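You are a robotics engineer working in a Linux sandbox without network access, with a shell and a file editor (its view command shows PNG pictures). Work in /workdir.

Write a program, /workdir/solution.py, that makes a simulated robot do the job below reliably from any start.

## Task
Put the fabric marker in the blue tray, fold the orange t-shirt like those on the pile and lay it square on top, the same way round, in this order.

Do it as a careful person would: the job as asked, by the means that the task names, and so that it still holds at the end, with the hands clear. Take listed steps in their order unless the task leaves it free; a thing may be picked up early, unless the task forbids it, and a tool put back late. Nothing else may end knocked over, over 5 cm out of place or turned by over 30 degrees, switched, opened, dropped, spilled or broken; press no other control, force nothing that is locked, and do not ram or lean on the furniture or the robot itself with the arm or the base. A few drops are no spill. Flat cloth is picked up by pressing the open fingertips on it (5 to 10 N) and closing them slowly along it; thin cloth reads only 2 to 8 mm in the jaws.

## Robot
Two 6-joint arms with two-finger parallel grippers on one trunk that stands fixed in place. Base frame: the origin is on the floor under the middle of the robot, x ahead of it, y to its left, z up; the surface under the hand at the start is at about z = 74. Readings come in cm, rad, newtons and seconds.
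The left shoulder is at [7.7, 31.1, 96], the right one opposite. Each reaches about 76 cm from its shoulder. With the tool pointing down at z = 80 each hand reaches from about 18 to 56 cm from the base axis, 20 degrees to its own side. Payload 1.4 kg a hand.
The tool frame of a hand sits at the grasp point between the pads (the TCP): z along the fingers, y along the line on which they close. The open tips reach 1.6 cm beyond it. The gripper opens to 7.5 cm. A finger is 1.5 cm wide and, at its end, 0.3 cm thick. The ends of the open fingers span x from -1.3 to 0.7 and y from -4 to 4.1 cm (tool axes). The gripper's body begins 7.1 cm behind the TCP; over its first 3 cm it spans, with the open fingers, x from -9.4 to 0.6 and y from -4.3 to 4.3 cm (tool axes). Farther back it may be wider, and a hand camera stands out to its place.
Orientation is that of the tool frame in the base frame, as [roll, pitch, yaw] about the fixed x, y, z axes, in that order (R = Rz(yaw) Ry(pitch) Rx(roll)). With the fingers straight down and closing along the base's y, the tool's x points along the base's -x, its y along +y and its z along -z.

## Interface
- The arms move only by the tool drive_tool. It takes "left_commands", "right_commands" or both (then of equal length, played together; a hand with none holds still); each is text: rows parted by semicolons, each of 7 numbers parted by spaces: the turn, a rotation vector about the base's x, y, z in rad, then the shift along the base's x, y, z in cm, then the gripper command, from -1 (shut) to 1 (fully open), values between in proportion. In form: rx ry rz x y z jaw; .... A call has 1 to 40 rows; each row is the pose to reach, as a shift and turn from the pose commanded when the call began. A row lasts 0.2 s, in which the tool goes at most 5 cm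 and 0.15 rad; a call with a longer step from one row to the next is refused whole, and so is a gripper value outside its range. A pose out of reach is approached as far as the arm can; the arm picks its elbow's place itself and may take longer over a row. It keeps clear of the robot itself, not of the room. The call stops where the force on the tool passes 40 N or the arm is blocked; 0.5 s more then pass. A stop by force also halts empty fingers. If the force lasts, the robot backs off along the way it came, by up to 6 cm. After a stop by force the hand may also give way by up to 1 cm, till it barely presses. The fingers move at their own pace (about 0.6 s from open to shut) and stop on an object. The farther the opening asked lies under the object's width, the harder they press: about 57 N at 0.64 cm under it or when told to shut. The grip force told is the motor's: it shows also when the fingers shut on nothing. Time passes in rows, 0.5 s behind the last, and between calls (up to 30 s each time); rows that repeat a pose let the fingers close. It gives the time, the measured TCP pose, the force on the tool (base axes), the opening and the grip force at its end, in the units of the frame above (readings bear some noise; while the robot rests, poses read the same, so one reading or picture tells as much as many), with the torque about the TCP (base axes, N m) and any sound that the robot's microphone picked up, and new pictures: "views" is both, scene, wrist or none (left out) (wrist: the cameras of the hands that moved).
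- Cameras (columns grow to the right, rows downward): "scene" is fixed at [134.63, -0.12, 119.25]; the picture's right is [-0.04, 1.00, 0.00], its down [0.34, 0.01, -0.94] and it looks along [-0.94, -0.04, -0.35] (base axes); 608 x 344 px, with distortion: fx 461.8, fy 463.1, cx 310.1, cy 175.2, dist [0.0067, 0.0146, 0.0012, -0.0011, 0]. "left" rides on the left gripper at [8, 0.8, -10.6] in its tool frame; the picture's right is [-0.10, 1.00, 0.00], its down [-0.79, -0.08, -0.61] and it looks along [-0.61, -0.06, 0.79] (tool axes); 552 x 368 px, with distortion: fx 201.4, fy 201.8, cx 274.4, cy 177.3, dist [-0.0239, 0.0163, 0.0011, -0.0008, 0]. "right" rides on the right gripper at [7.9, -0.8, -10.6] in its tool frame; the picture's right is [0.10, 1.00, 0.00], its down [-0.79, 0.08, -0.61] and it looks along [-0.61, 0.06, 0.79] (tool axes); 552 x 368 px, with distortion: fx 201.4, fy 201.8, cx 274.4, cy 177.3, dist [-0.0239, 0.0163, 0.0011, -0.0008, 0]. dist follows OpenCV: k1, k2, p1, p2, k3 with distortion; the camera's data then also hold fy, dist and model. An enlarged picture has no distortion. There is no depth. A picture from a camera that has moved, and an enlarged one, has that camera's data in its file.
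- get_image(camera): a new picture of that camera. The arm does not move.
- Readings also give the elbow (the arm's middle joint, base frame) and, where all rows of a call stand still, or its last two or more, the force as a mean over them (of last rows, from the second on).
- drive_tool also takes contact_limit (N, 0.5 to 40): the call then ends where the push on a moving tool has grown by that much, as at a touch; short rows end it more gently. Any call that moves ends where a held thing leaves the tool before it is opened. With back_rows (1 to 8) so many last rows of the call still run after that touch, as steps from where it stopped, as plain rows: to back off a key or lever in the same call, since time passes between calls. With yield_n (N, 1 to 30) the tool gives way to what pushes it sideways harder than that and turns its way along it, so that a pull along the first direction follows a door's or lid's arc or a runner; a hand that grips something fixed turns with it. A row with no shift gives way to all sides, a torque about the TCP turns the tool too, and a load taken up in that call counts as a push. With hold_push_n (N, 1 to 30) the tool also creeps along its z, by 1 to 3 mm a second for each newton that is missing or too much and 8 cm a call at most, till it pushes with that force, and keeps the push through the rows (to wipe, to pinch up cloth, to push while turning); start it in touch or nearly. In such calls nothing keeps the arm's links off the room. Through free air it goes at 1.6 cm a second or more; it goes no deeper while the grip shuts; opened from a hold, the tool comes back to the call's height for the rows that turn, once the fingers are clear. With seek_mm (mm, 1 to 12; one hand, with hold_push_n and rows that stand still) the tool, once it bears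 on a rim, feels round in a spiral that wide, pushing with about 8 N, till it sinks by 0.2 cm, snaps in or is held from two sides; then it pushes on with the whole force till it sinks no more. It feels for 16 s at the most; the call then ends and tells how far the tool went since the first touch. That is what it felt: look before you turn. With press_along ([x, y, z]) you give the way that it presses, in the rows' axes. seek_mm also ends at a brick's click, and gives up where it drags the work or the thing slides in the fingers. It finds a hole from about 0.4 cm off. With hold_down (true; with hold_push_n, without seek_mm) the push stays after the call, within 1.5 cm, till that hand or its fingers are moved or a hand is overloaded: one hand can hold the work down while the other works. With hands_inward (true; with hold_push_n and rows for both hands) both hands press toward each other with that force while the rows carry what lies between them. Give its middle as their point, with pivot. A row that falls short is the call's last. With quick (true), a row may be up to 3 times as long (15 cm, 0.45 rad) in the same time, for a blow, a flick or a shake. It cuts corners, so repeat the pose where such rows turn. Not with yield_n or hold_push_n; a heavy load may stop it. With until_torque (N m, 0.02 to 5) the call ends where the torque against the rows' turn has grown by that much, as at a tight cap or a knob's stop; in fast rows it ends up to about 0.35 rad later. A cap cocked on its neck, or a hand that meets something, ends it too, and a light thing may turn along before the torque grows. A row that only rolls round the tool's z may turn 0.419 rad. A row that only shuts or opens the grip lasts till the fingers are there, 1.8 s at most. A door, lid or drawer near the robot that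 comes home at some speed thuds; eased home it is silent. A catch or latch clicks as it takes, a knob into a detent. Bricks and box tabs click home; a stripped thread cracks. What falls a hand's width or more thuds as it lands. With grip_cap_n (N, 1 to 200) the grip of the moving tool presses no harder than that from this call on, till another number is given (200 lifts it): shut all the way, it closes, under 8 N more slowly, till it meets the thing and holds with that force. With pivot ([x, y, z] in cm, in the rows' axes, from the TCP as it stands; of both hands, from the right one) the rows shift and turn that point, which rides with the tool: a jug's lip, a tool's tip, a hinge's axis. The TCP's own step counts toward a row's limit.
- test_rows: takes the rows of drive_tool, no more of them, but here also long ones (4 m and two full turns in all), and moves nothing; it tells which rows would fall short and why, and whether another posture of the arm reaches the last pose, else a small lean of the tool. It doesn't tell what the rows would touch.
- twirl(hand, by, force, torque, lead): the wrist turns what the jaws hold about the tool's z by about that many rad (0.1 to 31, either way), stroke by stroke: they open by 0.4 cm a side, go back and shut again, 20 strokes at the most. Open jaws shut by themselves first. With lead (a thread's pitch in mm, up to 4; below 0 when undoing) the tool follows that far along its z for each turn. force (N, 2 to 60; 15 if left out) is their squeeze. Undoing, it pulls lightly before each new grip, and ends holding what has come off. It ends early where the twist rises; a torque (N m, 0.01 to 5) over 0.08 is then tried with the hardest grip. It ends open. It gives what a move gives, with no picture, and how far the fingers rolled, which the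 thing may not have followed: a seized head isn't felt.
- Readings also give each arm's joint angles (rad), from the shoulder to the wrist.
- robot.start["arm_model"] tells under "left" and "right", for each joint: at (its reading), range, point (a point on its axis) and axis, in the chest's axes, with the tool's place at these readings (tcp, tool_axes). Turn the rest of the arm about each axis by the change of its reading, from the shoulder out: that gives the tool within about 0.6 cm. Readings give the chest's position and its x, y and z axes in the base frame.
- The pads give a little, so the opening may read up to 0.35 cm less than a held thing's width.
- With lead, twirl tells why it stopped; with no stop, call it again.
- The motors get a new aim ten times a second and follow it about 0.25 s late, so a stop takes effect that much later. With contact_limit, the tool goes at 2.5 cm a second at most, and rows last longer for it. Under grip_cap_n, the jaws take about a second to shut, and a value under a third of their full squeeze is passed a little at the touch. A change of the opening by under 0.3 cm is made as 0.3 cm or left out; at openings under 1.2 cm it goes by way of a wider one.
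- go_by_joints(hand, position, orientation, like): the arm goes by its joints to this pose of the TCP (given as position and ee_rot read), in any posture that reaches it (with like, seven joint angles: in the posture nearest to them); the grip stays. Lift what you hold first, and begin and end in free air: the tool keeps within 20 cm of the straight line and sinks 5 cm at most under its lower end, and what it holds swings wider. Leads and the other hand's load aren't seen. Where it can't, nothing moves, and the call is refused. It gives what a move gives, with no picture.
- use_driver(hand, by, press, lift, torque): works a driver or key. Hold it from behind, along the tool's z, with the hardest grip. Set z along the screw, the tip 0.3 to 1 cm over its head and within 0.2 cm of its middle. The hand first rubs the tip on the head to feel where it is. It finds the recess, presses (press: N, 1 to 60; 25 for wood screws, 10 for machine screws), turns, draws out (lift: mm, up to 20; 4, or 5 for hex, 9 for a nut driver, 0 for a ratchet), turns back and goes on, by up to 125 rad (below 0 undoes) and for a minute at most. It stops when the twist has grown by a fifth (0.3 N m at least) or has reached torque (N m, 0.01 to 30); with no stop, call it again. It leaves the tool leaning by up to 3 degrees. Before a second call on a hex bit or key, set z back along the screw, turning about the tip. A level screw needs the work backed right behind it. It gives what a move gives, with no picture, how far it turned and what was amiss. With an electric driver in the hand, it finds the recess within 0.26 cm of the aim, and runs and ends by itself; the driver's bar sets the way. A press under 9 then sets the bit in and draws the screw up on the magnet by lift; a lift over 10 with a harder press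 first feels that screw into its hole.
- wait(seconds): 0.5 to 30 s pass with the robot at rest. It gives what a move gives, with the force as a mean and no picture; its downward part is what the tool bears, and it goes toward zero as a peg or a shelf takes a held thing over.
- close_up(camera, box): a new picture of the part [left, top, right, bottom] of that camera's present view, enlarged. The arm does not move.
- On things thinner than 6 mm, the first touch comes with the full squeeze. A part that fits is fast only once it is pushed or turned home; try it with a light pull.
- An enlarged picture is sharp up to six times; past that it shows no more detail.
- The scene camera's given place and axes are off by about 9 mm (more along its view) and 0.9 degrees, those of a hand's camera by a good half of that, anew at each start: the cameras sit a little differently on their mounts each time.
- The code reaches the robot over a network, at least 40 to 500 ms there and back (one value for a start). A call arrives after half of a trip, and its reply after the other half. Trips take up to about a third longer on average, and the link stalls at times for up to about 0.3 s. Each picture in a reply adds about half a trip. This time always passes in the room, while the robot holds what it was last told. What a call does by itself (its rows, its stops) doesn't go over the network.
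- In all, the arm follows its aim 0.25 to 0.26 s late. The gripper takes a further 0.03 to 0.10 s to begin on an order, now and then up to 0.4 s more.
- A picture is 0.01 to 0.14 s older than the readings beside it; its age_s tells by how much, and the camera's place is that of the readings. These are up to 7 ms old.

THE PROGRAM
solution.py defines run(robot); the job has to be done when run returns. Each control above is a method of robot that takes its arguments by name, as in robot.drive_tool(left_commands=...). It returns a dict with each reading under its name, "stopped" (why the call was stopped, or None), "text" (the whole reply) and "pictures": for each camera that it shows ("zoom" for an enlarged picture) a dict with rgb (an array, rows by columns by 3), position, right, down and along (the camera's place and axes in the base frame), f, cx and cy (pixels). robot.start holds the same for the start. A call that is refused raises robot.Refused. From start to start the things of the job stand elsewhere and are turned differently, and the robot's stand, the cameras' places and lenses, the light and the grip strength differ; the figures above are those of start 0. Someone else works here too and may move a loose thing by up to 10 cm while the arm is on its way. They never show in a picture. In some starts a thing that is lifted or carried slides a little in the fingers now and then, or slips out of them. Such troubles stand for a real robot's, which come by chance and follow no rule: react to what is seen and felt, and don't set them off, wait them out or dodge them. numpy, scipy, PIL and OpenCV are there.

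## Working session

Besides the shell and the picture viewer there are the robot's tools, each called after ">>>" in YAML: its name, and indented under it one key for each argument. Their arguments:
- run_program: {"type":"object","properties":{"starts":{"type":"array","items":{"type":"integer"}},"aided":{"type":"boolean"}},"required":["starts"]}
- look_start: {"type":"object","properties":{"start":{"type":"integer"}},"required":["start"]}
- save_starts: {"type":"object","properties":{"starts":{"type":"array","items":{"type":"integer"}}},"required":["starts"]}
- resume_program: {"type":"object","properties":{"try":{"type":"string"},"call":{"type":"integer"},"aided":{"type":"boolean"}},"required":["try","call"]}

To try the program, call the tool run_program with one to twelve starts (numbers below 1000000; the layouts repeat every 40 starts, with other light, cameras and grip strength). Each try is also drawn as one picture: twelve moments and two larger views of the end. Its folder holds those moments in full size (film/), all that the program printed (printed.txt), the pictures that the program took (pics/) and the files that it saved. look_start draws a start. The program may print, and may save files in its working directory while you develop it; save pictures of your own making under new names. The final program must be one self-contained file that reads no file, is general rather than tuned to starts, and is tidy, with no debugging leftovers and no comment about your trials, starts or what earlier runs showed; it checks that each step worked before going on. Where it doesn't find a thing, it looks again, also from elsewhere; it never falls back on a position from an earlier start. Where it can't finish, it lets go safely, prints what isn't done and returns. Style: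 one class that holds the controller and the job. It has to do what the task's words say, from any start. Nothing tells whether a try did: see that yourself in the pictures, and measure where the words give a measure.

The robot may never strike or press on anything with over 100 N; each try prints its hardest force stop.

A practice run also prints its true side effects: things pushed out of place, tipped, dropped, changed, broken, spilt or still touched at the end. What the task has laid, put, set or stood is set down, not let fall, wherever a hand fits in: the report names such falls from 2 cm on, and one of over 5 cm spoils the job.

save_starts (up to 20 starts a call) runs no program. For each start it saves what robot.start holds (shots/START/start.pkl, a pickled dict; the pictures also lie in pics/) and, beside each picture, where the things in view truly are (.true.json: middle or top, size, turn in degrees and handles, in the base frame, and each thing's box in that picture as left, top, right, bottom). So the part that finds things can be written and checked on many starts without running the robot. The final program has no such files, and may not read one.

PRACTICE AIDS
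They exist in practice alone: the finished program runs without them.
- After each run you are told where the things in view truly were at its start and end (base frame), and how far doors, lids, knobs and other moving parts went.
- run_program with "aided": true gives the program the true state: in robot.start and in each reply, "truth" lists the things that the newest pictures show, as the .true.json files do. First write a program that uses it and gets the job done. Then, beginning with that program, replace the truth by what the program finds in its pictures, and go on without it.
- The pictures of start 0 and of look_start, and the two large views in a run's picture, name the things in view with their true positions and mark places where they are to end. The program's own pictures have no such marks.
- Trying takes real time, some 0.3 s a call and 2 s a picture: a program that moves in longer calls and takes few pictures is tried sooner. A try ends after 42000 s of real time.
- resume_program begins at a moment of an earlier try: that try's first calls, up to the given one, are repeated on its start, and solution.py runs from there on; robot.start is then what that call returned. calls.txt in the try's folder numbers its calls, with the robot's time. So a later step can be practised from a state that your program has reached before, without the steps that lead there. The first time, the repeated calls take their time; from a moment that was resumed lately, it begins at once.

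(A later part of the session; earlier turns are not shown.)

>>> run_program:
  starts: [101,104,105,106,107,108,109,110,111,112,113,114]

```text
start 101: the program ran to its end; ended at 179 s after 83 calls; force stops 0; side effects: none; picture: runs/035_start101/film.png
truly, at the start (base frame, cm): fabric marker middle [37.6, 26.2, 74.8], turned 4.0 degrees; blue tray top [55.3, -41.2, 74.4], turned -105.0 degrees; orange t-shirt middle [42.8, 1.0, 74.2], its own corners (two of the hem, then the upper outer ends) [[18.5, 16.0, 74.2], [20.9, -17.2, 74.2], [56.0, -23.3, 74.3], [52.5, 27.0, 74.3]], the middle of its top edge [63.1, 2.5, 74.2], 100% lying open; folded orange t-shirt middle [30.5, -34.2, 79.2], turned -92.0 degrees; folded orange t-shirt middle [30.3, -34.3, 77.1], turned -91.0 degrees; folded orange t-shirt middle [30.9, -35.1, 75.0], turned -94.0 degrees; blue tray middle [55.3, -41.2, 75.5], turned -105.0 degrees
truly, at the end (base frame, cm): fabric marker middle [54.7, -40.8, 75.2], turned 75.0 degrees; blue tray top [55.3, -41.2, 74.4], turned -105.0 degrees; orange t-shirt middle [29.4, -34.6, 81.5], its own corners (two of the hem, then the upper outer ends) [[38.3, -30.9, 81.3], [38.6, -39.8, 80.7], [35.5, -29.9, 81.9], [34.4, -40.4, 82.3]], the middle of its top edge [40.9, -34.3, 80.5], 27% lying open; folded orange t-shirt middle [30.5, -34.2, 79.2], turned -92.0 degrees; folded orange t-shirt middle [30.3, -34.3, 77.1], turned -91.0 degrees; folded orange t-shirt middle [30.9, -35.1, 75.0], turned -94.0 degrees; blue tray middle [55.3, -41.2, 75.5], turned -105.0 degrees
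Done: the marker is in the tray and the t-shirt lies folded on the pile.

start 104: the program ran to its end; ended at 192 s after 87 calls; force stops 0; side effects: none; picture: runs/035_start104/film.png
truly, at the start (base frame, cm): fabric marker middle [38.5, 41.1, 74.8], turned -1.0 degrees; blue tray top [61.9, -35.6, 74.4], turned -92.0 degrees; orange t-shirt middle [42.8, 1.0, 74.2], its own corners (two of the hem, then the upper outer ends) [[18.5, 16.0, 74.2], [20.9, -17.2, 74.2], [56.0, -23.3, 74.3], [52.5, 27.0, 74.3]], the middle of its top edge [63.1, 2.5, 74.2], 100% lying open; folded orange t-shirt middle [31.1, -30.5, 79.2], turned -97.0 degrees; folded orange t-shirt middle [30.9, -30.9, 77.1], turned -96.0 degrees; folded orange t-shirt middle [31.5, -31.7, 75.0], turned -98.0 degrees; blue tray middle [61.9, -35.6, 75.5], turned -92.0 degrees
truly, at the end (base frame, cm): fabric marker middle [61.1, -35.9, 75.2], turned -90.0 degrees; blue tray top [61.8, -35.6, 74.4], turned -92.0 degrees; orange t-shirt middle [30.2, -31.0, 81.6], its own corners (two of the hem, then the upper outer ends) [[39.2, -28.6, 80.7], [38.4, -37.3, 80.7], [34.9, -30.8, 80.8], [34.2, -38.0, 82.8]], the middle of its top edge [41.8, -31.2, 80.4], 27% lying open; folded orange t-shirt middle [31.1, -30.5, 79.2], turned -97.0 degrees; folded orange t-shirt middle [30.9, -30.9, 77.1], turned -96.0 degrees; folded orange t-shirt middle [31.5, -31.7, 75.0], turned -98.0 degrees
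Done: the marker is in the tray and the t-shirt lies folded on the pile.

start 105: the program ran to its end; ended at 180 s after 83 calls; force stops 0; side effects: none; picture: runs/035_start105/film.png
truly, at the start (base frame, cm): fabric marker middle [42.0, 38.2, 74.8], turned -32.0 degrees; blue tray top [55.4, -42.4, 74.4], turned -90.0 degrees; orange t-shirt middle [42.8, 1.0, 74.2], its own corners (two of the hem, then the upper outer ends) [[18.5, 16.0, 74.2], [20.9, -17.2, 74.2], [56.0, -23.3, 74.3], [52.5, 27.0, 74.3]], the middle of its top edge [63.1, 2.5, 74.2], 100% lying open; folded orange t-shirt middle [31.3, -37.8, 79.2], turned -91.0 degrees; folded orange t-shirt middle [31.2, -37.8, 77.1], turned -90.0 degrees; folded orange t-shirt middle [31.7, -38.6, 75.0], turned -93.0 degrees; blue tray middle [55.4, -42.4, 75.5], turned -90.0 degrees
truly, at the end (base frame, cm): fabric marker middle [55.4, -42.3, 75.2], turned -89.0 degrees; blue tray top [55.4, -42.4, 74.4], turned -90.0 degrees; orange t-shirt middle [31.3, -38.1, 81.7], its own corners (two of the hem, then the upper outer ends) [[40.7, -34.8, 80.4], [41.0, -42.5, 80.7], [37.0, -38.2, 81.2], [36.1, -44.6, 82.7]], the middle of its top edge [42.2, -36.8, 80.6], 26% lying open; folded orange t-shirt middle [31.3, -37.8, 79.2], turned -91.0 degrees; folded orange t-shirt middle [31.2, -37.8, 77.1], turned -90.0 degrees; folded orange t-shirt middle [31.7, -38.6, 75.0], turned -93.0 degrees; blue tray middle [55.4, -42.4, 75.5], turned -90.0 degrees
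Done: the marker is in the tray and the t-shirt lies folded on the pile.

start 106: the program ran to its end; ended at 199 s after 83 calls; force stops 0; side effects: none; picture: runs/035_start106/film.png
truly, at the start (base frame, cm): fabric marker middle [42.2, 35.8, 74.8], turned -49.0 degrees; blue tray top [57.0, -37.2, 74.4], turned -83.0 degrees; orange t-shirt middle [42.8, 1.0, 74.2], its own corners (two of the hem, then the upper outer ends) [[18.5, 16.0, 74.2], [20.9, -17.2, 74.2], [56.0, -23.3, 74.3], [52.5, 27.0, 74.3]], the middle of its top edge [63.1, 2.5, 74.2], 100% lying open; folded orange t-shirt middle [30.5, -37.5, 79.2], turned -90.0 degrees; folded orange t-shirt middle [30.6, -37.4, 77.1], turned -89.0 degrees; folded orange t-shirt middle [31.0, -38.1, 75.0], turned -91.0 degrees; blue tray middle [57.0, -37.2, 75.5], turned -83.0 degrees
truly, at the end (base frame, cm): fabric marker middle [56.1, -37.7, 75.2], turned -83.0 degrees; blue tray top [57.0, -37.2, 74.4], turned -83.0 degrees; orange t-shirt middle [29.5, -37.3, 81.5], its own corners (two of the hem, then the upper outer ends) [[38.6, -33.1, 81.0], [39.0, -44.1, 81.1], [34.3, -36.3, 81.0], [37.9, -39.9, 80.8]], the middle of its top edge [40.7, -37.1, 80.4], 28% lying open; folded orange t-shirt middle [30.5, -37.5, 79.2], turned -90.0 degrees; folded orange t-shirt middle [30.6, -37.4, 77.1], turned -89.0 degrees; folded orange t-shirt middle [31.0, -38.1, 75.0], turned -91.0 degrees; blue tray middle [57.0, -37.2, 75.5], turned -83.0 degrees
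Done: the marker is in the tray and the t-shirt lies folded on the pile.

start 107: the program ran to its end; ended at 190 s after 83 calls; force stops 0; side effects: none; picture: runs/035_start107/film.png
truly, at the start (base frame, cm): fabric marker middle [38.1, 29.2, 74.8], turned 2.0 degrees; blue tray top [58.8, -40.5, 74.4], turned -83.0 degrees; orange t-shirt middle [42.8, 1.0, 74.2], its own corners (two of the hem, then the upper outer ends) [[18.5, 16.0, 74.2], [20.9, -17.2, 74.2], [56.0, -23.3, 74.3], [52.5, 27.0, 74.3]], the middle of its top edge [63.1, 2.5, 74.2], 100% lying open; folded orange t-shirt middle [31.0, -34.0, 79.2], turned -99.0 degrees; folded orange t-shirt middle [30.8, -34.5, 77.1], turned -97.0 degrees; folded orange t-shirt middle [31.3, -35.4, 75.0], turned -100.0 degrees; blue tray middle [58.8, -40.5, 75.5], turned -83.0 degrees
truly, at the end (base frame, cm): fabric marker middle [58.1, -40.8, 75.2], turned -82.0 degrees; blue tray top [58.8, -40.5, 74.4], turned -83.0 degrees; orange t-shirt middle [30.3, -34.4, 81.6], its own corners (two of the hem, then the upper outer ends) [[40.9, -30.2, 81.0], [38.9, -40.5, 81.0], [37.0, -36.0, 80.8], [34.8, -40.9, 82.0]], the middle of its top edge [41.6, -34.9, 80.4], 28% lying open; folded orange t-shirt middle [30.9, -34.0, 79.2], turned -99.0 degrees; folded orange t-shirt middle [30.8, -34.5, 77.1], turned -98.0 degrees; folded orange t-shirt middle [31.3, -35.4, 75.0], turned -100.0 degrees; blue tray middle [58.8, -40.5, 75.5], turned -83.0 degrees
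Done: the marker is in the tray and the t-shirt lies folded on the pile.

start 108: the program ran to its end; ended at 195 s after 83 calls; force stops 0; side effects: none; picture: runs/035_start108/film.png
truly, at the start (base frame, cm): fabric marker middle [54.1, 37.0, 74.8], turned 7.0 degrees; blue tray top [59.5, -37.8, 74.4], turned -104.0 degrees; orange t-shirt middle [42.8, 1.0, 74.2], its own corners (two of the hem, then the upper outer ends) [[18.5, 16.0, 74.2], [20.9, -17.2, 74.2], [56.0, -23.3, 74.3], [52.5, 27.0, 74.3]], the middle of its top edge [63.1, 2.5, 74.2], 100% lying open; folded orange t-shirt middle [31.4, -28.8, 79.2], turned -94.0 degrees; folded orange t-shirt middle [31.2, -29.1, 77.1], turned -93.0 degrees; folded orange t-shirt middle [31.8, -29.9, 75.0], turned -96.0 degrees; blue tray middle [59.5, -37.8, 75.5], turned -104.0 degrees
truly, at the end (base frame, cm): fabric marker middle [58.6, -37.5, 75.2], turned 76.0 degrees; orange t-shirt middle [30.3, -28.8, 81.6], its own corners (two of the hem, then the upper outer ends) [[39.1, -25.6, 80.6], [39.4, -38.0, 81.1], [35.2, -28.8, 81.1], [36.3, -34.4, 82.2]], the middle of its top edge [41.7, -29.0, 80.4], 28% lying open; folded orange t-shirt middle [31.4, -28.8, 79.2], turned -94.0 degrees; folded orange t-shirt middle [31.2, -29.1, 77.1], turned -93.0 degrees; folded orange t-shirt middle [31.8, -29.9, 75.0], turned -96.0 degrees; blue tray middle [59.0, -37.7, 75.5], turned -104.0 degrees
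Done: the marker is in the tray and the t-shirt lies folded on the pile.

start 109: the program ran to its end; ended at 198 s after 83 calls; force stops 0; side effects: none; picture: runs/035_start109/film.png
truly, at the start (base frame, cm): fabric marker middle [38.3, 25.3, 74.8], turned 0.0 degrees; blue tray top [66.2, -30.7, 74.4], turned -101.0 degrees; orange t-shirt middle [42.8, 1.0, 74.2], its own corners (two of the hem, then the upper outer ends) [[18.5, 16.0, 74.2], [20.9, -17.2, 74.2], [56.0, -23.3, 74.3], [52.5, 27.0, 74.3]], the middle of its top edge [63.1, 2.5, 74.2], 100% lying open; folded orange t-shirt middle [32.3, -34.1, 79.2], turned -88.0 degrees; folded orange t-shirt middle [32.4, -33.8, 77.1], turned -86.0 degrees; folded orange t-shirt middle [33.1, -34.6, 75.0], turned -89.0 degrees
truly, at the end (base frame, cm): fabric marker middle [65.7, -30.8, 75.2], turned 77.0 degrees; blue tray top [65.9, -30.8, 74.4], turned -100.0 degrees; orange t-shirt middle [31.6, -34.1, 81.8], its own corners (two of the hem, then the upper outer ends) [[40.3, -31.0, 80.6], [39.8, -37.2, 80.7], [36.6, -31.4, 81.8], [36.4, -37.2, 82.7]], the middle of its top edge [42.6, -32.2, 80.4], 26% lying open; folded orange t-shirt middle [32.3, -34.1, 79.2], turned -88.0 degrees; folded orange t-shirt middle [32.4, -33.8, 77.1], turned -86.0 degrees; folded orange t-shirt middle [33.1, -34.6, 75.0], turned -89.0 degrees
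Done: the marker is in the tray and the t-shirt lies folded on the pile.

start 110: the program ran to its end; ended at 206 s after 83 calls; force stops 0; side effects: none; picture: runs/035_start110/film.png
truly, at the start (base frame, cm): fabric marker middle [37.0, 30.5, 74.8], turned -17.0 degrees; blue tray top [63.6, -37.1, 74.4], turned -118.0 degrees; orange t-shirt middle [42.8, 1.0, 74.2], its own corners (two of the hem, then the upper outer ends) [[18.5, 16.0, 74.2], [20.9, -17.2, 74.2], [56.0, -23.3, 74.3], [52.5, 27.0, 74.3]], the middle of its top edge [63.1, 2.5, 74.2], 100% lying open; folded orange t-shirt middle [31.7, -35.7, 79.2], turned -86.0 degrees; folded orange t-shirt middle [31.7, -35.4, 77.1], turned -85.0 degrees; folded orange t-shirt middle [32.4, -36.1, 75.0], turned -88.0 degrees
truly, at the end (base frame, cm): fabric marker middle [63.5, -37.4, 75.2], turned 61.0 degrees; blue tray top [63.5, -37.2, 74.4], turned -118.0 degrees; orange t-shirt middle [31.4, -35.8, 81.5], its own corners (two of the hem, then the upper outer ends) [[40.7, -31.2, 81.3], [40.5, -39.2, 80.7], [36.5, -34.3, 80.9], [37.2, -41.2, 82.8]], the middle of its top edge [42.5, -33.7, 80.4], 27% lying open; folded orange t-shirt middle [31.6, -35.7, 79.2], turned -86.0 degrees; folded orange t-shirt middle [31.7, -35.4, 77.1], turned -85.0 degrees; folded orange t-shirt middle [32.4, -36.1, 75.0], turned -88.0 degrees
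Done: the marker is in the tray and the t-shirt lies folded on the pile.

start 111: the program ran to its end; ended at 212 s after 86 calls; force stops 0; side effects: none; picture: runs/035_start111/film.png
truly, at the start (base frame, cm): fabric marker middle [50.2, 36.1, 74.8], turned -39.0 degrees; blue tray top [61.2, -38.5, 74.4], turned -97.0 degrees; orange t-shirt middle [42.8, 1.0, 74.2], its own corners (two of the hem, then the upper outer ends) [[18.5, 16.0, 74.2], [20.9, -17.2, 74.2], [56.0, -23.3, 74.3], [52.5, 27.0, 74.3]], the middle of its top edge [63.1, 2.5, 74.2], 100% lying open; folded orange t-shirt middle [31.6, -37.3, 79.2], turned -90.0 degrees; folded orange t-shirt middle [31.7, -37.2, 77.1], turned -89.0 degrees; folded orange t-shirt middle [32.1, -38.0, 75.0], turned -91.0 degrees
truly, at the end (base frame, cm): fabric marker middle [59.7, -38.6, 75.2], turned -95.0 degrees; blue tray top [61.0, -38.4, 74.4], turned -97.0 degrees; orange t-shirt middle [31.0, -38.0, 81.6], its own corners (two of the hem, then the upper outer ends) [[38.8, -34.4, 80.5], [39.9, -47.4, 80.9], [38.6, -37.3, 80.7], [37.2, -43.0, 81.4]], the middle of its top edge [42.5, -36.7, 80.4], 30% lying open; folded orange t-shirt middle [31.6, -37.3, 79.2], turned -90.0 degrees; folded orange t-shirt middle [31.7, -37.2, 77.1], turned -89.0 degrees; folded orange t-shirt middle [32.1, -38.0, 75.0], turned -91.0 degrees; blue tray middle [61.0, -38.4, 75.5], turned -97.0 degrees
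Not done: folding the t-shirt neatly onto the pile, since the shirt overhangs the pile by 2.7 cm.

start 112: the program ran to its end; ended at 228 s after 117 calls; force stops 0; side effects: none; picture: runs/035_start112/film.png
truly, at the start (base frame, cm): fabric marker middle [36.2, 35.9, 74.8], turned -8.0 degrees; blue tray top [56.3, -38.0, 74.4], turned -70.0 degrees; orange t-shirt middle [42.8, 1.0, 74.2], its own corners (two of the hem, then the upper outer ends) [[18.5, 16.0, 74.2], [20.9, -17.2, 74.2], [56.0, -23.3, 74.3], [52.5, 27.0, 74.3]], the middle of its top edge [63.1, 2.5, 74.2], 100% lying open; folded orange t-shirt middle [31.7, -28.6, 79.2], turned -91.0 degrees; folded orange t-shirt middle [31.8, -28.5, 77.1], turned -90.0 degrees; folded orange t-shirt middle [32.2, -29.3, 75.0], turned -92.0 degrees; blue tray middle [56.3, -38.0, 75.5], turned -70.0 degrees
truly, at the end (base frame, cm): fabric marker middle [56.1, -38.6, 75.2], turned -70.0 degrees; blue tray top [56.3, -38.0, 74.4], turned -70.0 degrees; orange t-shirt middle [30.7, -28.9, 81.6], its own corners (two of the hem, then the upper outer ends) [[40.5, -24.7, 80.7], [39.7, -33.4, 80.7], [36.2, -28.9, 80.7], [35.2, -35.6, 82.2]], the middle of its top edge [42.5, -28.7, 80.4], 27% lying open; folded orange t-shirt middle [31.7, -28.6, 79.2], turned -91.0 degrees; folded orange t-shirt middle [31.8, -28.5, 77.1], turned -90.0 degrees; folded orange t-shirt middle [32.2, -29.3, 75.0], turned -92.0 degrees; blue tray middle [56.3, -38.0, 75.5], turned -70.0 degrees
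Done: the marker is in the tray and the t-shirt lies folded on the pile.

start 113: the program ran to its end; ended at 204 s after 93 calls; force stops 0; side effects: none; picture: runs/035_start113/film.png
truly, at the start (base frame, cm): fabric marker middle [40.7, 40.6, 74.8], turned -45.0 degrees; blue tray top [61.5, -37.3, 74.4], turned -66.0 degrees; orange t-shirt middle [42.8, 1.0, 74.2], its own corners (two of the hem, then the upper outer ends) [[18.5, 16.0, 74.2], [20.9, -17.2, 74.2], [56.0, -23.3, 74.3], [52.5, 27.0, 74.3]], the middle of its top edge [63.1, 2.5, 74.2], 100% lying open; folded orange t-shirt middle [30.3, -30.2, 79.2], turned -86.0 degrees; folded orange t-shirt middle [30.4, -29.8, 77.1], turned -85.0 degrees; folded orange t-shirt middle [31.1, -30.5, 75.0], turned -87.0 degrees
truly, at the end (base frame, cm): fabric marker middle [61.0, -37.6, 75.2], turned -65.0 degrees; blue tray top [61.4, -37.5, 74.4], turned -65.0 degrees; orange t-shirt middle [29.4, -30.3, 81.5], its own corners (two of the hem, then the upper outer ends) [[38.7, -22.5, 80.6], [37.5, -35.2, 81.1], [33.1, -29.4, 80.7], [35.0, -35.8, 82.7]], the middle of its top edge [41.0, -29.3, 80.4], 29% lying open; folded orange t-shirt middle [30.3, -30.2, 79.2], turned -86.0 degrees; folded orange t-shirt middle [30.4, -29.8, 77.1], turned -85.0 degrees; folded orange t-shirt middle [31.1, -30.5, 75.0], turned -87.0 degrees
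Done: the marker is in the tray and the t-shirt lies folded on the pile.

start 114: the program ran to its end; ended at 190 s after 87 calls; force stops 0; side effects: none; picture: runs/035_start114/film.png
truly, at the start (base frame, cm): fabric marker middle [36.6, 30.1, 74.8], turned -32.0 degrees; blue tray top [60.7, -37.1, 74.4], turned -99.0 degrees; orange t-shirt middle [42.8, 1.0, 74.2], its own corners (two of the hem, then the upper outer ends) [[18.5, 16.0, 74.2], [20.9, -17.2, 74.2], [56.0, -23.3, 74.3], [52.5, 27.0, 74.3]], the middle of its top edge [63.1, 2.5, 74.2], 100% lying open; folded orange t-shirt middle [29.3, -34.7, 79.2], turned -89.0 degrees; folded orange t-shirt middle [29.4, -34.5, 77.1], turned -88.0 degrees; folded orange t-shirt middle [29.8, -35.2, 75.0], turned -90.0 degrees
truly, at the end (base frame, cm): fabric marker middle [60.3, -36.6, 75.2], turned 80.0 degrees; blue tray top [60.6, -37.1, 74.4], turned -99.0 degrees; orange t-shirt middle [28.7, -35.0, 81.5], its own corners (two of the hem, then the upper outer ends) [[37.7, -31.8, 81.3], [37.6, -40.4, 81.2], [34.5, -36.4, 80.8], [35.4, -40.1, 82.1]], the middle of its top edge [39.8, -33.4, 80.4], 28% lying open; folded orange t-shirt middle [29.3, -34.7, 79.2], turned -89.0 degrees; folded orange t-shirt middle [29.4, -34.5, 77.1], turned -88.0 degrees; folded orange t-shirt middle [29.8, -35.2, 75.0], turned -90.0 degrees; blue tray middle [60.6, -37.1, 75.5], turned -99.0 degrees
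Done: the marker is in the tray and the t-shirt lies folded on the pile.
```

>>> save_starts:
  starts: [101,104,105,106,107,108,109,110,111,112,113,114]

```text
shots/101: start.pkl, pics/000_scene.true.json, pics/000_right.true.json, pics/000_left.true.json
shots/104: start.pkl, pics/000_scene.true.json, pics/000_right.true.json, pics/000_left.true.json
shots/105: start.pkl, pics/000_scene.true.json, pics/000_right.true.json, pics/000_left.true.json
shots/106: start.pkl, pics/000_scene.true.json, pics/000_right.true.json, pics/000_left.true.json
shots/107: start.pkl, pics/000_scene.true.json, pics/000_right.true.json, pics/000_left.true.json
shots/108: start.pkl, pics/000_scene.true.json, pics/000_right.true.json, pics/000_left.true.json
shots/109: start.pkl, pics/000_scene.true.json, pics/000_right.true.json, pics/000_left.true.json
shots/110: start.pkl, pics/000_scene.true.json, pics/000_right.true.json, pics/000_left.true.json
shots/111: start.pkl, pics/000_scene.true.json, pics/000_right.true.json, pics/000_left.true.json
shots/112: start.pkl, pics/000_scene.true.json, pics/000_right.true.json, pics/000_left.true.json
shots/113: start.pkl, pics/000_scene.true.json, pics/000_right.true.json, pics/000_left.true.json
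shots/114: start.pkl, pics/000_scene.true.json, pics/000_right.true.json, pics/000_left.true.json
```

```bash
cd /workdir/dev; cat judge.py; cat strips.py
```

```text
"""judge.py run-prefix: rebuilds the map from a try's saved pictures and measures the laid shirt against the pile"""
import sys,glob,json,types,os,pickle,cv2,numpy as np; sys.path.insert(0,'/workdir/dev')
from off import S,show,truth
from hang import plane
from scipy.spatial.transform import Rotation as Rot
def replay(d):
    k=int(d.split('start')[1]); st=pickle.load(open(f'/workdir/shots/{k}/start.pkl','rb')); j=S.ShirtFolder(types.SimpleNamespace(start=st)); mount={}
    for h in S.HANDS:
        v=j.new_view(st['pictures'][h],h); p,R=j.reading(h); mount[h]=(R.T@(v['place']-p),R.T@v['axes'])
    sc=j.new_view(st['pictures']['scene'],'scene'); V=[]
    for f in sorted(glob.glob(d+'/pics/*.png'))[3:]:
        c=f.split('_')[-1][:-4]; pic=json.load(open(f[:-3]+'json')); pic['rgb']=cv2.imread(f)[...,::-1]; v=j.new_view(pic,'scene' if c=='zoom' else c); v['file']=f
        if c=='zoom': v['place'],v['axes']=sc['place'],sc['axes']
        else:
            R=v['axes']@mount[c][1].T; p=v['place']-R@mount[c][0]; v.update(tcp=p,tool=R,mount=mount[c],terms=j.error_terms(c,j.inverse(c,p,R)))
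        V.append(v)
    j.tour=lambda *a:V[:10]; j.scene_views=lambda:V[10:12]; j.survey(); j.pile=j.find_pile(V[:12])
    for v in V[12:]:
        if v['camera']=='scene':
            if j.scene_pose: v['place'],v['axes']=j.scene_pose
        else:
            s=j.sight(v)
            if s and v['surprise']<2: j.note_sighting(v,*s)
    del j.tour,j.scene_views
    return j,V
def one(d):
    c='/tmp/j_'+os.path.basename(d)+'.pkl'
    if os.path.exists(c): return pickle.load(open(c,'rb'))
    j,V=replay(d); p=j.pile; t=S.unit(p['angle']); n=S.unit(p['angle']+np.pi/2); sc=9
    last=max(i for i in range(2,len(V)) if [v['camera'] for v in V[i-2:i+1]]==['right','right','scene']); F=V[last-2:last+1]
    def ext(views,z):
        pts=j.patches(views,S.around(p['middle'],20),[z],S.is_orange,0.85)[0]; u=(pts-p['middle'])@t; v=(pts-p['middle'])@n; return u.min(),u.max(),v.min(),v.max()
    a=ext(F[:2],p['middle'][2]+1.2); b=ext(V[:12],p['middle'][2]-1.5)
    top=j.height_of(F,p['middle'],p['angle'],(8,7),p['middle'][2]+np.arange(-1,6,.25))[0]
    lk=j.find_chest(F,np.r_[p['middle'][:2],top],p['angle'])
    o='%s pile u %.1f %.1f v %.1f %.1f | with shirt u %.1f %.1f v %.1f %.1f | top +%.1f like %.2f off %+.1f %+.1f'%(os.path.basename(d),*b,*a,top-p['middle'][2],lk[0],*lk[1])
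    im=plane(j,F[0],p['middle']+S.UP*1.6+t*.5,t,n,(-16,16),(-14,14),sc); cv2.rectangle(im,(int((14-9.45)*sc),int((16-11.45)*sc)),(int((14+9.45)*sc),int((16+11.45)*sc)),(0,255,0),1)
    z=F[2]['rgb']; z=cv2.resize(z,(int(z.shape[1]*288/z.shape[0]),288),interpolation=cv2.INTER_AREA); m=z.shape[1]//2; z=np.pad(z,((0,0),(170,170),(0,0)))[:,m:m+340]
    im=np.ascontiguousarray(np.hstack([im,z])); cv2.putText(im,os.path.basename(d),(4,16),0,.5,(255,255,0),1)
    pickle.dump((o,im),open(c,'wb')); return o,im
if __name__=='__main__':
    from multiprocessing import Pool
    cv2.setNumThreads(1)
    R=Pool(2).map(one,sorted(sum([glob.glob('/workdir/runs/'+a+'*') for a in sys.argv[1:]],[]),key=lambda s:int(s.split('start')[1])),1)
    print('\n'.join(r[0] for r in R)); show([r[1] for r in R],3)
from judge import *
def one(d):
    j,V=replay(d); i=max(i for i in range(2,len(V)) if [v['camera'] for v in V[i-2:i+1]]==['left','right','scene']); F=V[i-2:i+1]
    s=j.find_strip(F); t=S.unit(s['angle']); n=S.unit(s['angle']+np.pi/2); sc=8
    A,B=np.meshgrid(np.arange(-3,47,1/sc),np.arange(-13,13,1/sc),indexing='ij'); tint=j.blend(F[:2],s['hem']+A[...,None]*t+B[...,None]*n+S.UP*.4)[0]
    im=np.ascontiguousarray(np.clip(tint*170,0,255).astype(np.uint8))
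    for y in(-8.7,8.7): cv2.line(im,(int((13+y)*sc),0),(int((13+y)*sc),400),(0,255,0),1)
    cv2.putText(im,os.path.basename(d)[9:],(4,16),0,.5,(255,0,255),1)
    z=F[2]['rgb']; z=cv2.resize(z,(int(z.shape[1]*200/z.shape[0]),200),interpolation=cv2.INTER_AREA)
    e=np.array([[s['v'][abs(s['u']-u)<.5].min(),s['v'][abs(s['u']-u)<.5].max()] for u in (1.5,5,10,15,21,28,35,40)])
    return os.path.basename(d)+' w%.1f R'%s['width']+str(e[:,0].round(1))+' L'+str(e[:,1].round(1)),im
if __name__=='__main__':
    from multiprocessing import Pool
    cv2.setNumThreads(1)
    R=Pool(2).map(one,sorted(sum([glob.glob('/workdir/runs/'+a+'*') for a in sys.argv[1:]],[]),key=lambda s:int(s.split('start')[1])),1)
    print('\n'.join(r[0] for r in R)); show([r[1] for r in R],6)
```

```bash
cd /workdir/dev; export OMP_NUM_THREADS=1 OPENBLAS_NUM_THREADS=1; time python3 judge.py 035; cp ../pics/a.png ../pics/j035.png; python3 strips.py 035; cp ../pics/a.png ../pics/s035.png
```

```text
035_start101 pile u -12.7 11.5 v -9.2 8.8 | with shirt u -11.0 12.6 v -9.9 9.4 | top +2.2 like 0.94 off +0.8 +0.0
035_start104 pile u -12.7 11.3 v -9.6 9.3 | with shirt u -11.1 12.1 v -9.9 8.9 | top +3.2 like 0.93 off +1.5 +0.2
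035_start105 pile u -11.2 11.1 v -9.2 9.1 | with shirt u -11.1 12.1 v -9.2 9.6 | top +3.5 like 0.93 off +1.2 +0.8
035_start106 pile u -11.9 11.3 v -9.1 9.2 | with shirt u -11.5 11.5 v -9.8 11.2 | top +2.8 like 0.88 off +0.5 +0.5
035_start107 pile u -12.6 11.3 v -9.7 9.3 | with shirt u -11.2 12.3 v -9.9 10.0 | top +3.5 like 0.88 off +1.0 +0.2
035_start108 pile u -11.4 11.3 v -9.2 9.2 | with shirt u -11.3 11.8 v -9.7 10.0 | top +3.2 like 0.83 off +1.0 +0.5
035_start109 pile u -11.2 10.6 v -9.3 9.2 | with shirt u -11.7 11.4 v -8.7 9.4 | top +3.8 like 0.90 off +1.0 +1.0
035_start110 pile u -11.3 11.0 v -9.3 9.2 | with shirt u -11.1 12.0 v -9.3 10.1 | top +2.8 like 0.90 off +1.2 +0.8
035_start111 pile u -12.8 11.7 v -9.1 9.1 | with shirt u -10.8 12.4 v -12.2 9.6 | top +3.2 like 0.86 off +1.0 +0.8
035_start112 pile u -11.8 11.2 v -9.0 9.0 | with shirt u -11.2 12.2 v -9.0 9.8 | top +3.0 like 0.87 off +1.0 +0.2
035_start113 pile u -11.5 11.2 v -9.1 9.2 | with shirt u -11.2 11.7 v -9.7 10.5 | top +3.5 like 0.85 off +1.2 +0.5
035_start114 pile u -11.5 11.2 v -9.0 9.1 | with shirt u -11.5 11.9 v -10.2 10.3 | top +3.0 like 0.95 off +0.8 +0.8
real	1m6.827s
user	2m1.435s
sys	0m0.851s
multiprocessing.pool.RemoteTraceback: 
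"""
Traceback (most recent call last):
  File "/workdir/dev/strips.py", line 4, in one
    s=j.find_strip(F); t=S.unit(s['angle']); n=S.unit(s['angle']+np.pi/2); sc=8
                                ~^^^^^^^^^
TypeError: 'NoneType' object is not subscriptable
"""

The above exception was the direct cause of the following exception:

Traceback (most recent call last):
  File "/workdir/dev/strips.py", line 15, in <module>
    R=Pool(2).map(one,sorted(sum([glob.glob('/workdir/runs/'+a+'*') for a in sys.argv[1:]],[]),key=lambda s:int(s.split('start')[1])),1)
TypeError: 'NoneType' object is not subscriptable
```

View /workdir/pics/j035.png

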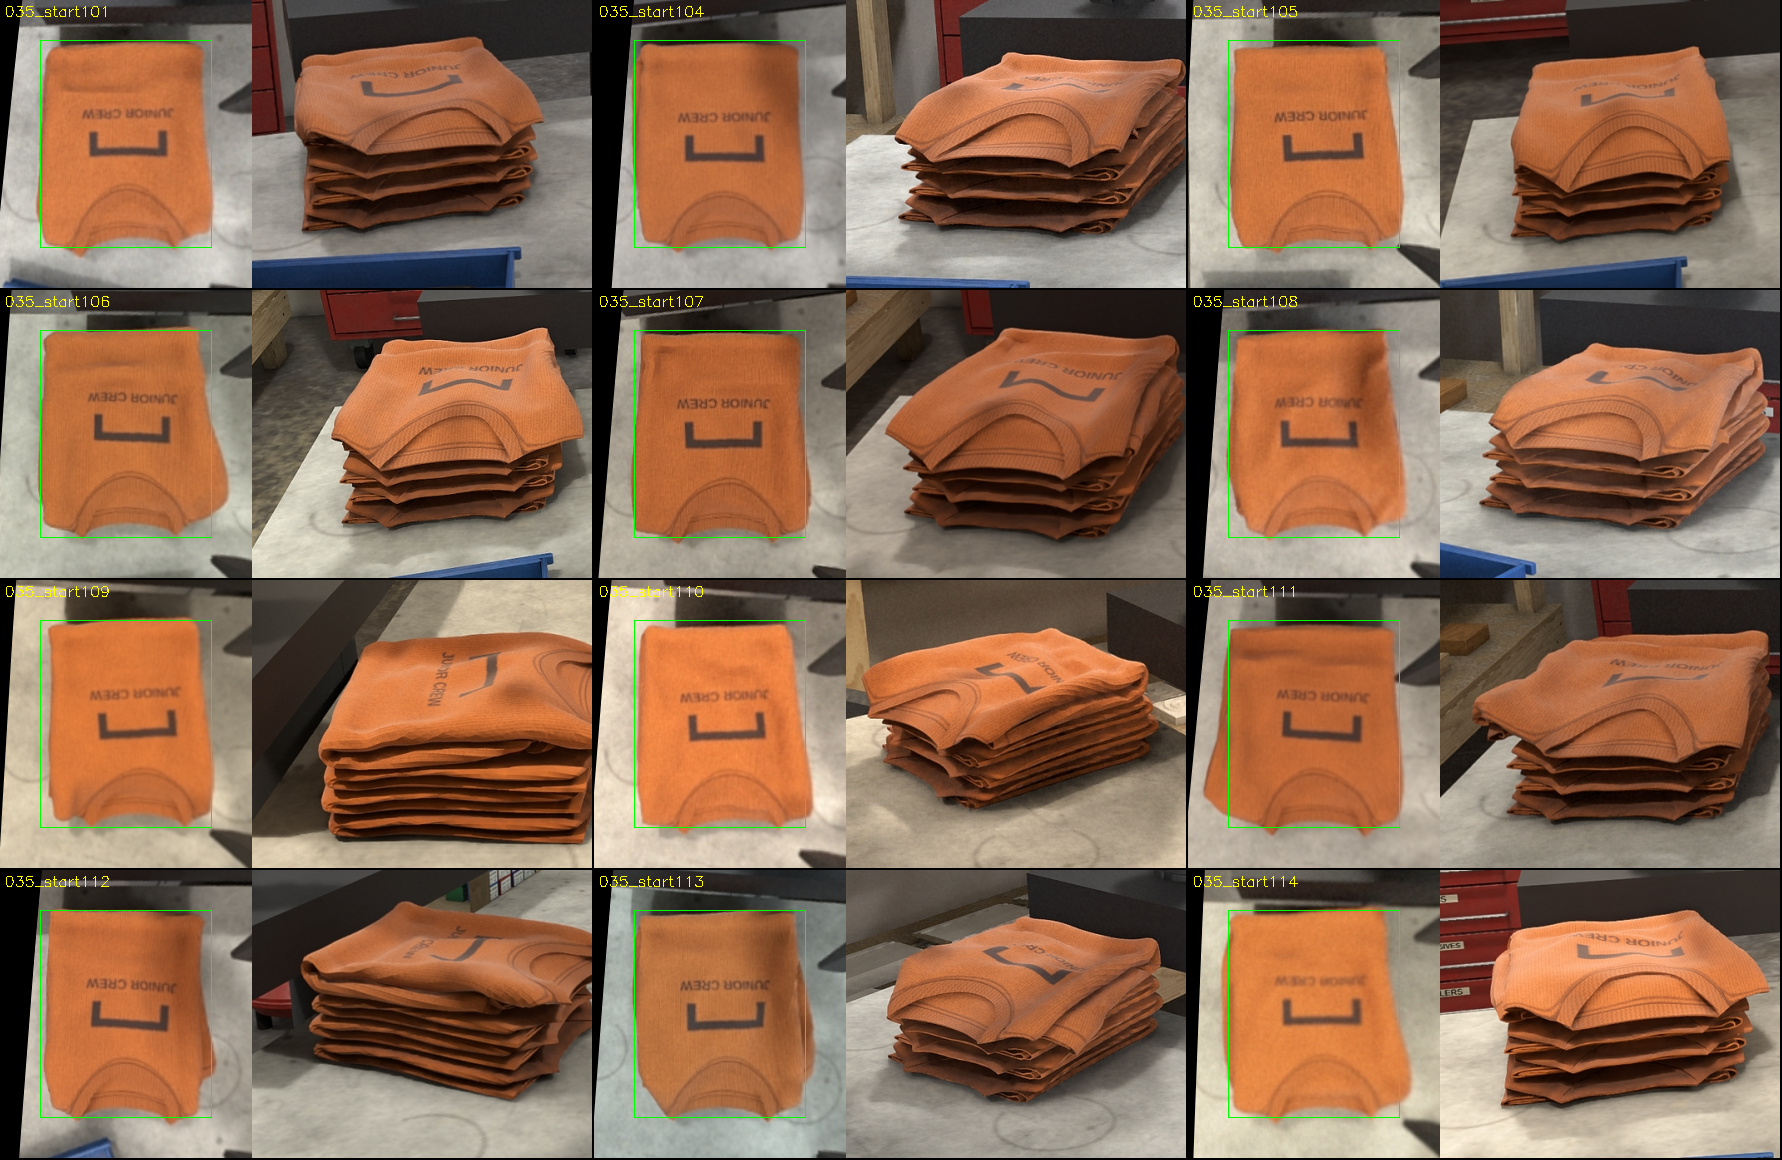

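```bash
cd /workdir; cat runs/035_start112/calls.txt | cut -c1-110 | sed -n 1,130p
```

```text
1 3.6 s drive_tool
2 3.6 s get_image
3 3.8 s get_image
4 7.5 s drive_tool
5 7.6 s get_image
6 7.7 s get_image
7 11.3 s drive_tool
8 11.3 s get_image
9 11.4 s get_image
10 15.6 s drive_tool
11 15.7 s get_image
12 15.8 s get_image
13 18.7 s drive_tool
14 18.8 s get_image
15 18.9 s get_image
16 19.0 s close_up
17 19.1 s close_up
18 32.3 s drive_tool
19 32.4 s get_image
20 34.0 s drive_tool
21 36.4 s drive_tool
22 37.8 s drive_tool
23 39.2 s drive_tool
24 44.0 s drive_tool
25 46.4 s drive_tool
26 48.4 s drive_tool
27 50.2 s drive_tool
28 50.3 s get_image
29 53.9 s drive_tool
30 54.0 s close_up
31 54.1 s close_up
32 60.2 s drive_tool
33 60.3 s get_image
34 61.8 s drive_tool
35 64.2 s drive_tool
36 65.7 s drive_tool
37 67.0 s drive_tool
38 74.3 s drive_tool
39 74.4 s close_up
40 77.0 s drive_tool
41 79.0 s drive_tool
42 81.0 s drive_tool
43 81.0 s get_image
44 84.9 s drive_tool
45 85.0 s close_up
46 85.1 s close_up
47 89.7 s drive_tool
48 89.8 s get_image
49 90.2 s get_image
50 94.2 s drive_tool
51 94.2 s get_image
52 94.7 s get_image
53 98.5 s drive_tool
54 98.6 s get_image
55 99.1 s get_image
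56 103.6 s drive_tool
57 103.7 s get_image
58 104.1 s get_image
59 107.3 s drive_tool
60 107.4 s get_image
61 107.9 s get_image
62 108.4 s close_up
63 108.5 s close_up
64 114.8 s drive_tool
65 114.9 s get_image
66 115.4 s get_image
67 115.8 s test_rows
68 115.9 s test_rows
69 116.0 s test_rows
70 118.0 s drive_tool
71 118.8 s drive_tool
72 129.0 s drive_tool
73 130.6 s drive_tool
74 131.9 s drive_tool
75 135.7 s drive_tool
76 138.9 s drive_tool
77 142.6 s drive_tool
78 144.4 s drive_tool
79 148.1 s drive_tool
80 148.2 s get_image
81 154.7 s drive_tool
82 154.8 s get_image
83 155.2 s get_image
84 155.6 s close_up
85 159.5 s drive_tool
86 161.3 s drive_tool
87 171.2 s drive_tool
88 172.8 s drive_tool
89 175.7 s drive_tool
90 180.0 s drive_tool
91 184.2 s drive_tool
92 186.0 s drive_tool
93 187.8 s drive_tool
94 193.0 s drive_tool
95 195.0 s drive_tool
96 195.0 s get_image
97 201.1 s drive_tool
98 201.1 s get_image
99 204.8 s drive_tool
100 204.8 s close_up
101 209.1 s drive_tool
102 209.2 s get_image
103 209.6 s get_image
104 213.6 s drive_tool
105 213.7 s get_image
106 214.2 s get_image
107 218.0 s drive_tool
108 218.1 s get_image
109 218.6 s get_image
110 223.1 s drive_tool
111 223.2 s get_image
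112 223.7 s get_image
113 226.9 s drive_tool
114 226.9 s get_image
115 227.4 s get_image
116 227.8 s close_up
117 227.9 s close_up
```

```bash
cd /workdir/dev; export OMP_NUM_THREADS=1 OPENBLAS_NUM_THREADS=1; python3 - <<'E'
s=open('strips.py').read()
s=s.replace("i=max(i for i in range(2,len(V)) if [v['camera'] for v in V[i-2:i+1]]==['left','right','scene']); F=V[i-2:i+1]",
"i=max(i for i in range(3,len(V)-1) if [v['camera'] for v in V[i-3:i+2]]==['right','left','right','scene','right']); F=V[i-2:i+1]")
open('strips.py','w').write(s)
E
python3 strips.py 035; cp ../pics/a.png ../pics/s035.png
```

```text
035_start101 w17.0 R[-7.7 -7.9 -8.  -8.2 -8.5 -8.6 -8.1 -7.8] L[9.8 8.4 7.8 7.7 8.3 8.4 8.4 7.7]
035_start104 w17.4 R[-8.2 -8.1 -8.5 -8.7 -8.7 -8.5 -8.3 -8.1] L[10.   8.5  8.1  7.7  8.6  8.7  8.4  7.8]
035_start105 w17.2 R[-7.9 -8.  -8.2 -8.7 -8.8 -8.4 -8.2 -7.8] L[8.9 7.9 7.6 8.3 8.5 8.4 8.5 7.6]
035_start106 w17.6 R[-8.  -8.4 -8.6 -8.7 -8.8 -8.4 -8.2 -7.8] L[9.8 8.8 8.  7.9 8.7 8.6 8.6 7.4]
035_start107 w17.5 R[-7.6 -7.8 -8.4 -8.7 -8.7 -8.6 -8.4 -8.4] L[9.9 8.8 8.1 8.1 8.7 8.5 8.6 7.6]
035_start108 w17.0 R[-8.3 -8.3 -8.4 -8.3 -8.3 -8.4 -8.1 -7.2] L[9.4 8.9 8.2 7.9 8.4 8.2 8.1 6.6]
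035_start109 w17.0 R[-8.5 -8.1 -8.3 -8.7 -8.6 -8.4 -8.  -8. ] L[9.1 8.3 7.8 8.3 8.4 8.4 8.3 7.3]
035_start110 w16.7 R[-7.9 -8.  -8.1 -8.3 -8.4 -8.3 -7.6 -7.8] L[8.7 8.3 8.3 8.2 8.1 7.8 8.1 8. ]
035_start111 w17.7 R[-8.6 -8.5 -8.6 -8.9 -8.8 -8.3 -8.1 -7.1] L[9.7 9.5 8.7 8.6 8.9 8.6 8.4 8.3]
035_start112 w16.9 R[-8.5 -8.2 -7.9 -8.3 -8.5 -8.3 -7.9 -7.9] L[9.5 8.7 8.4 8.1 8.2 8.2 8.4 7.7]
035_start113 w17.4 R[-8.7 -8.5 -8.4 -8.5 -8.7 -8.4 -8.  -6.8] L[9.4 8.8 8.5 8.3 8.7 8.4 8.3 8.1]
035_start114 w17.8 R[-8.7 -9.1 -9.1 -8.8 -8.5 -8.6 -8.  -7.9] L[10.4  9.3  8.2  8.9  8.9  8.6  8.6  7.7]
```

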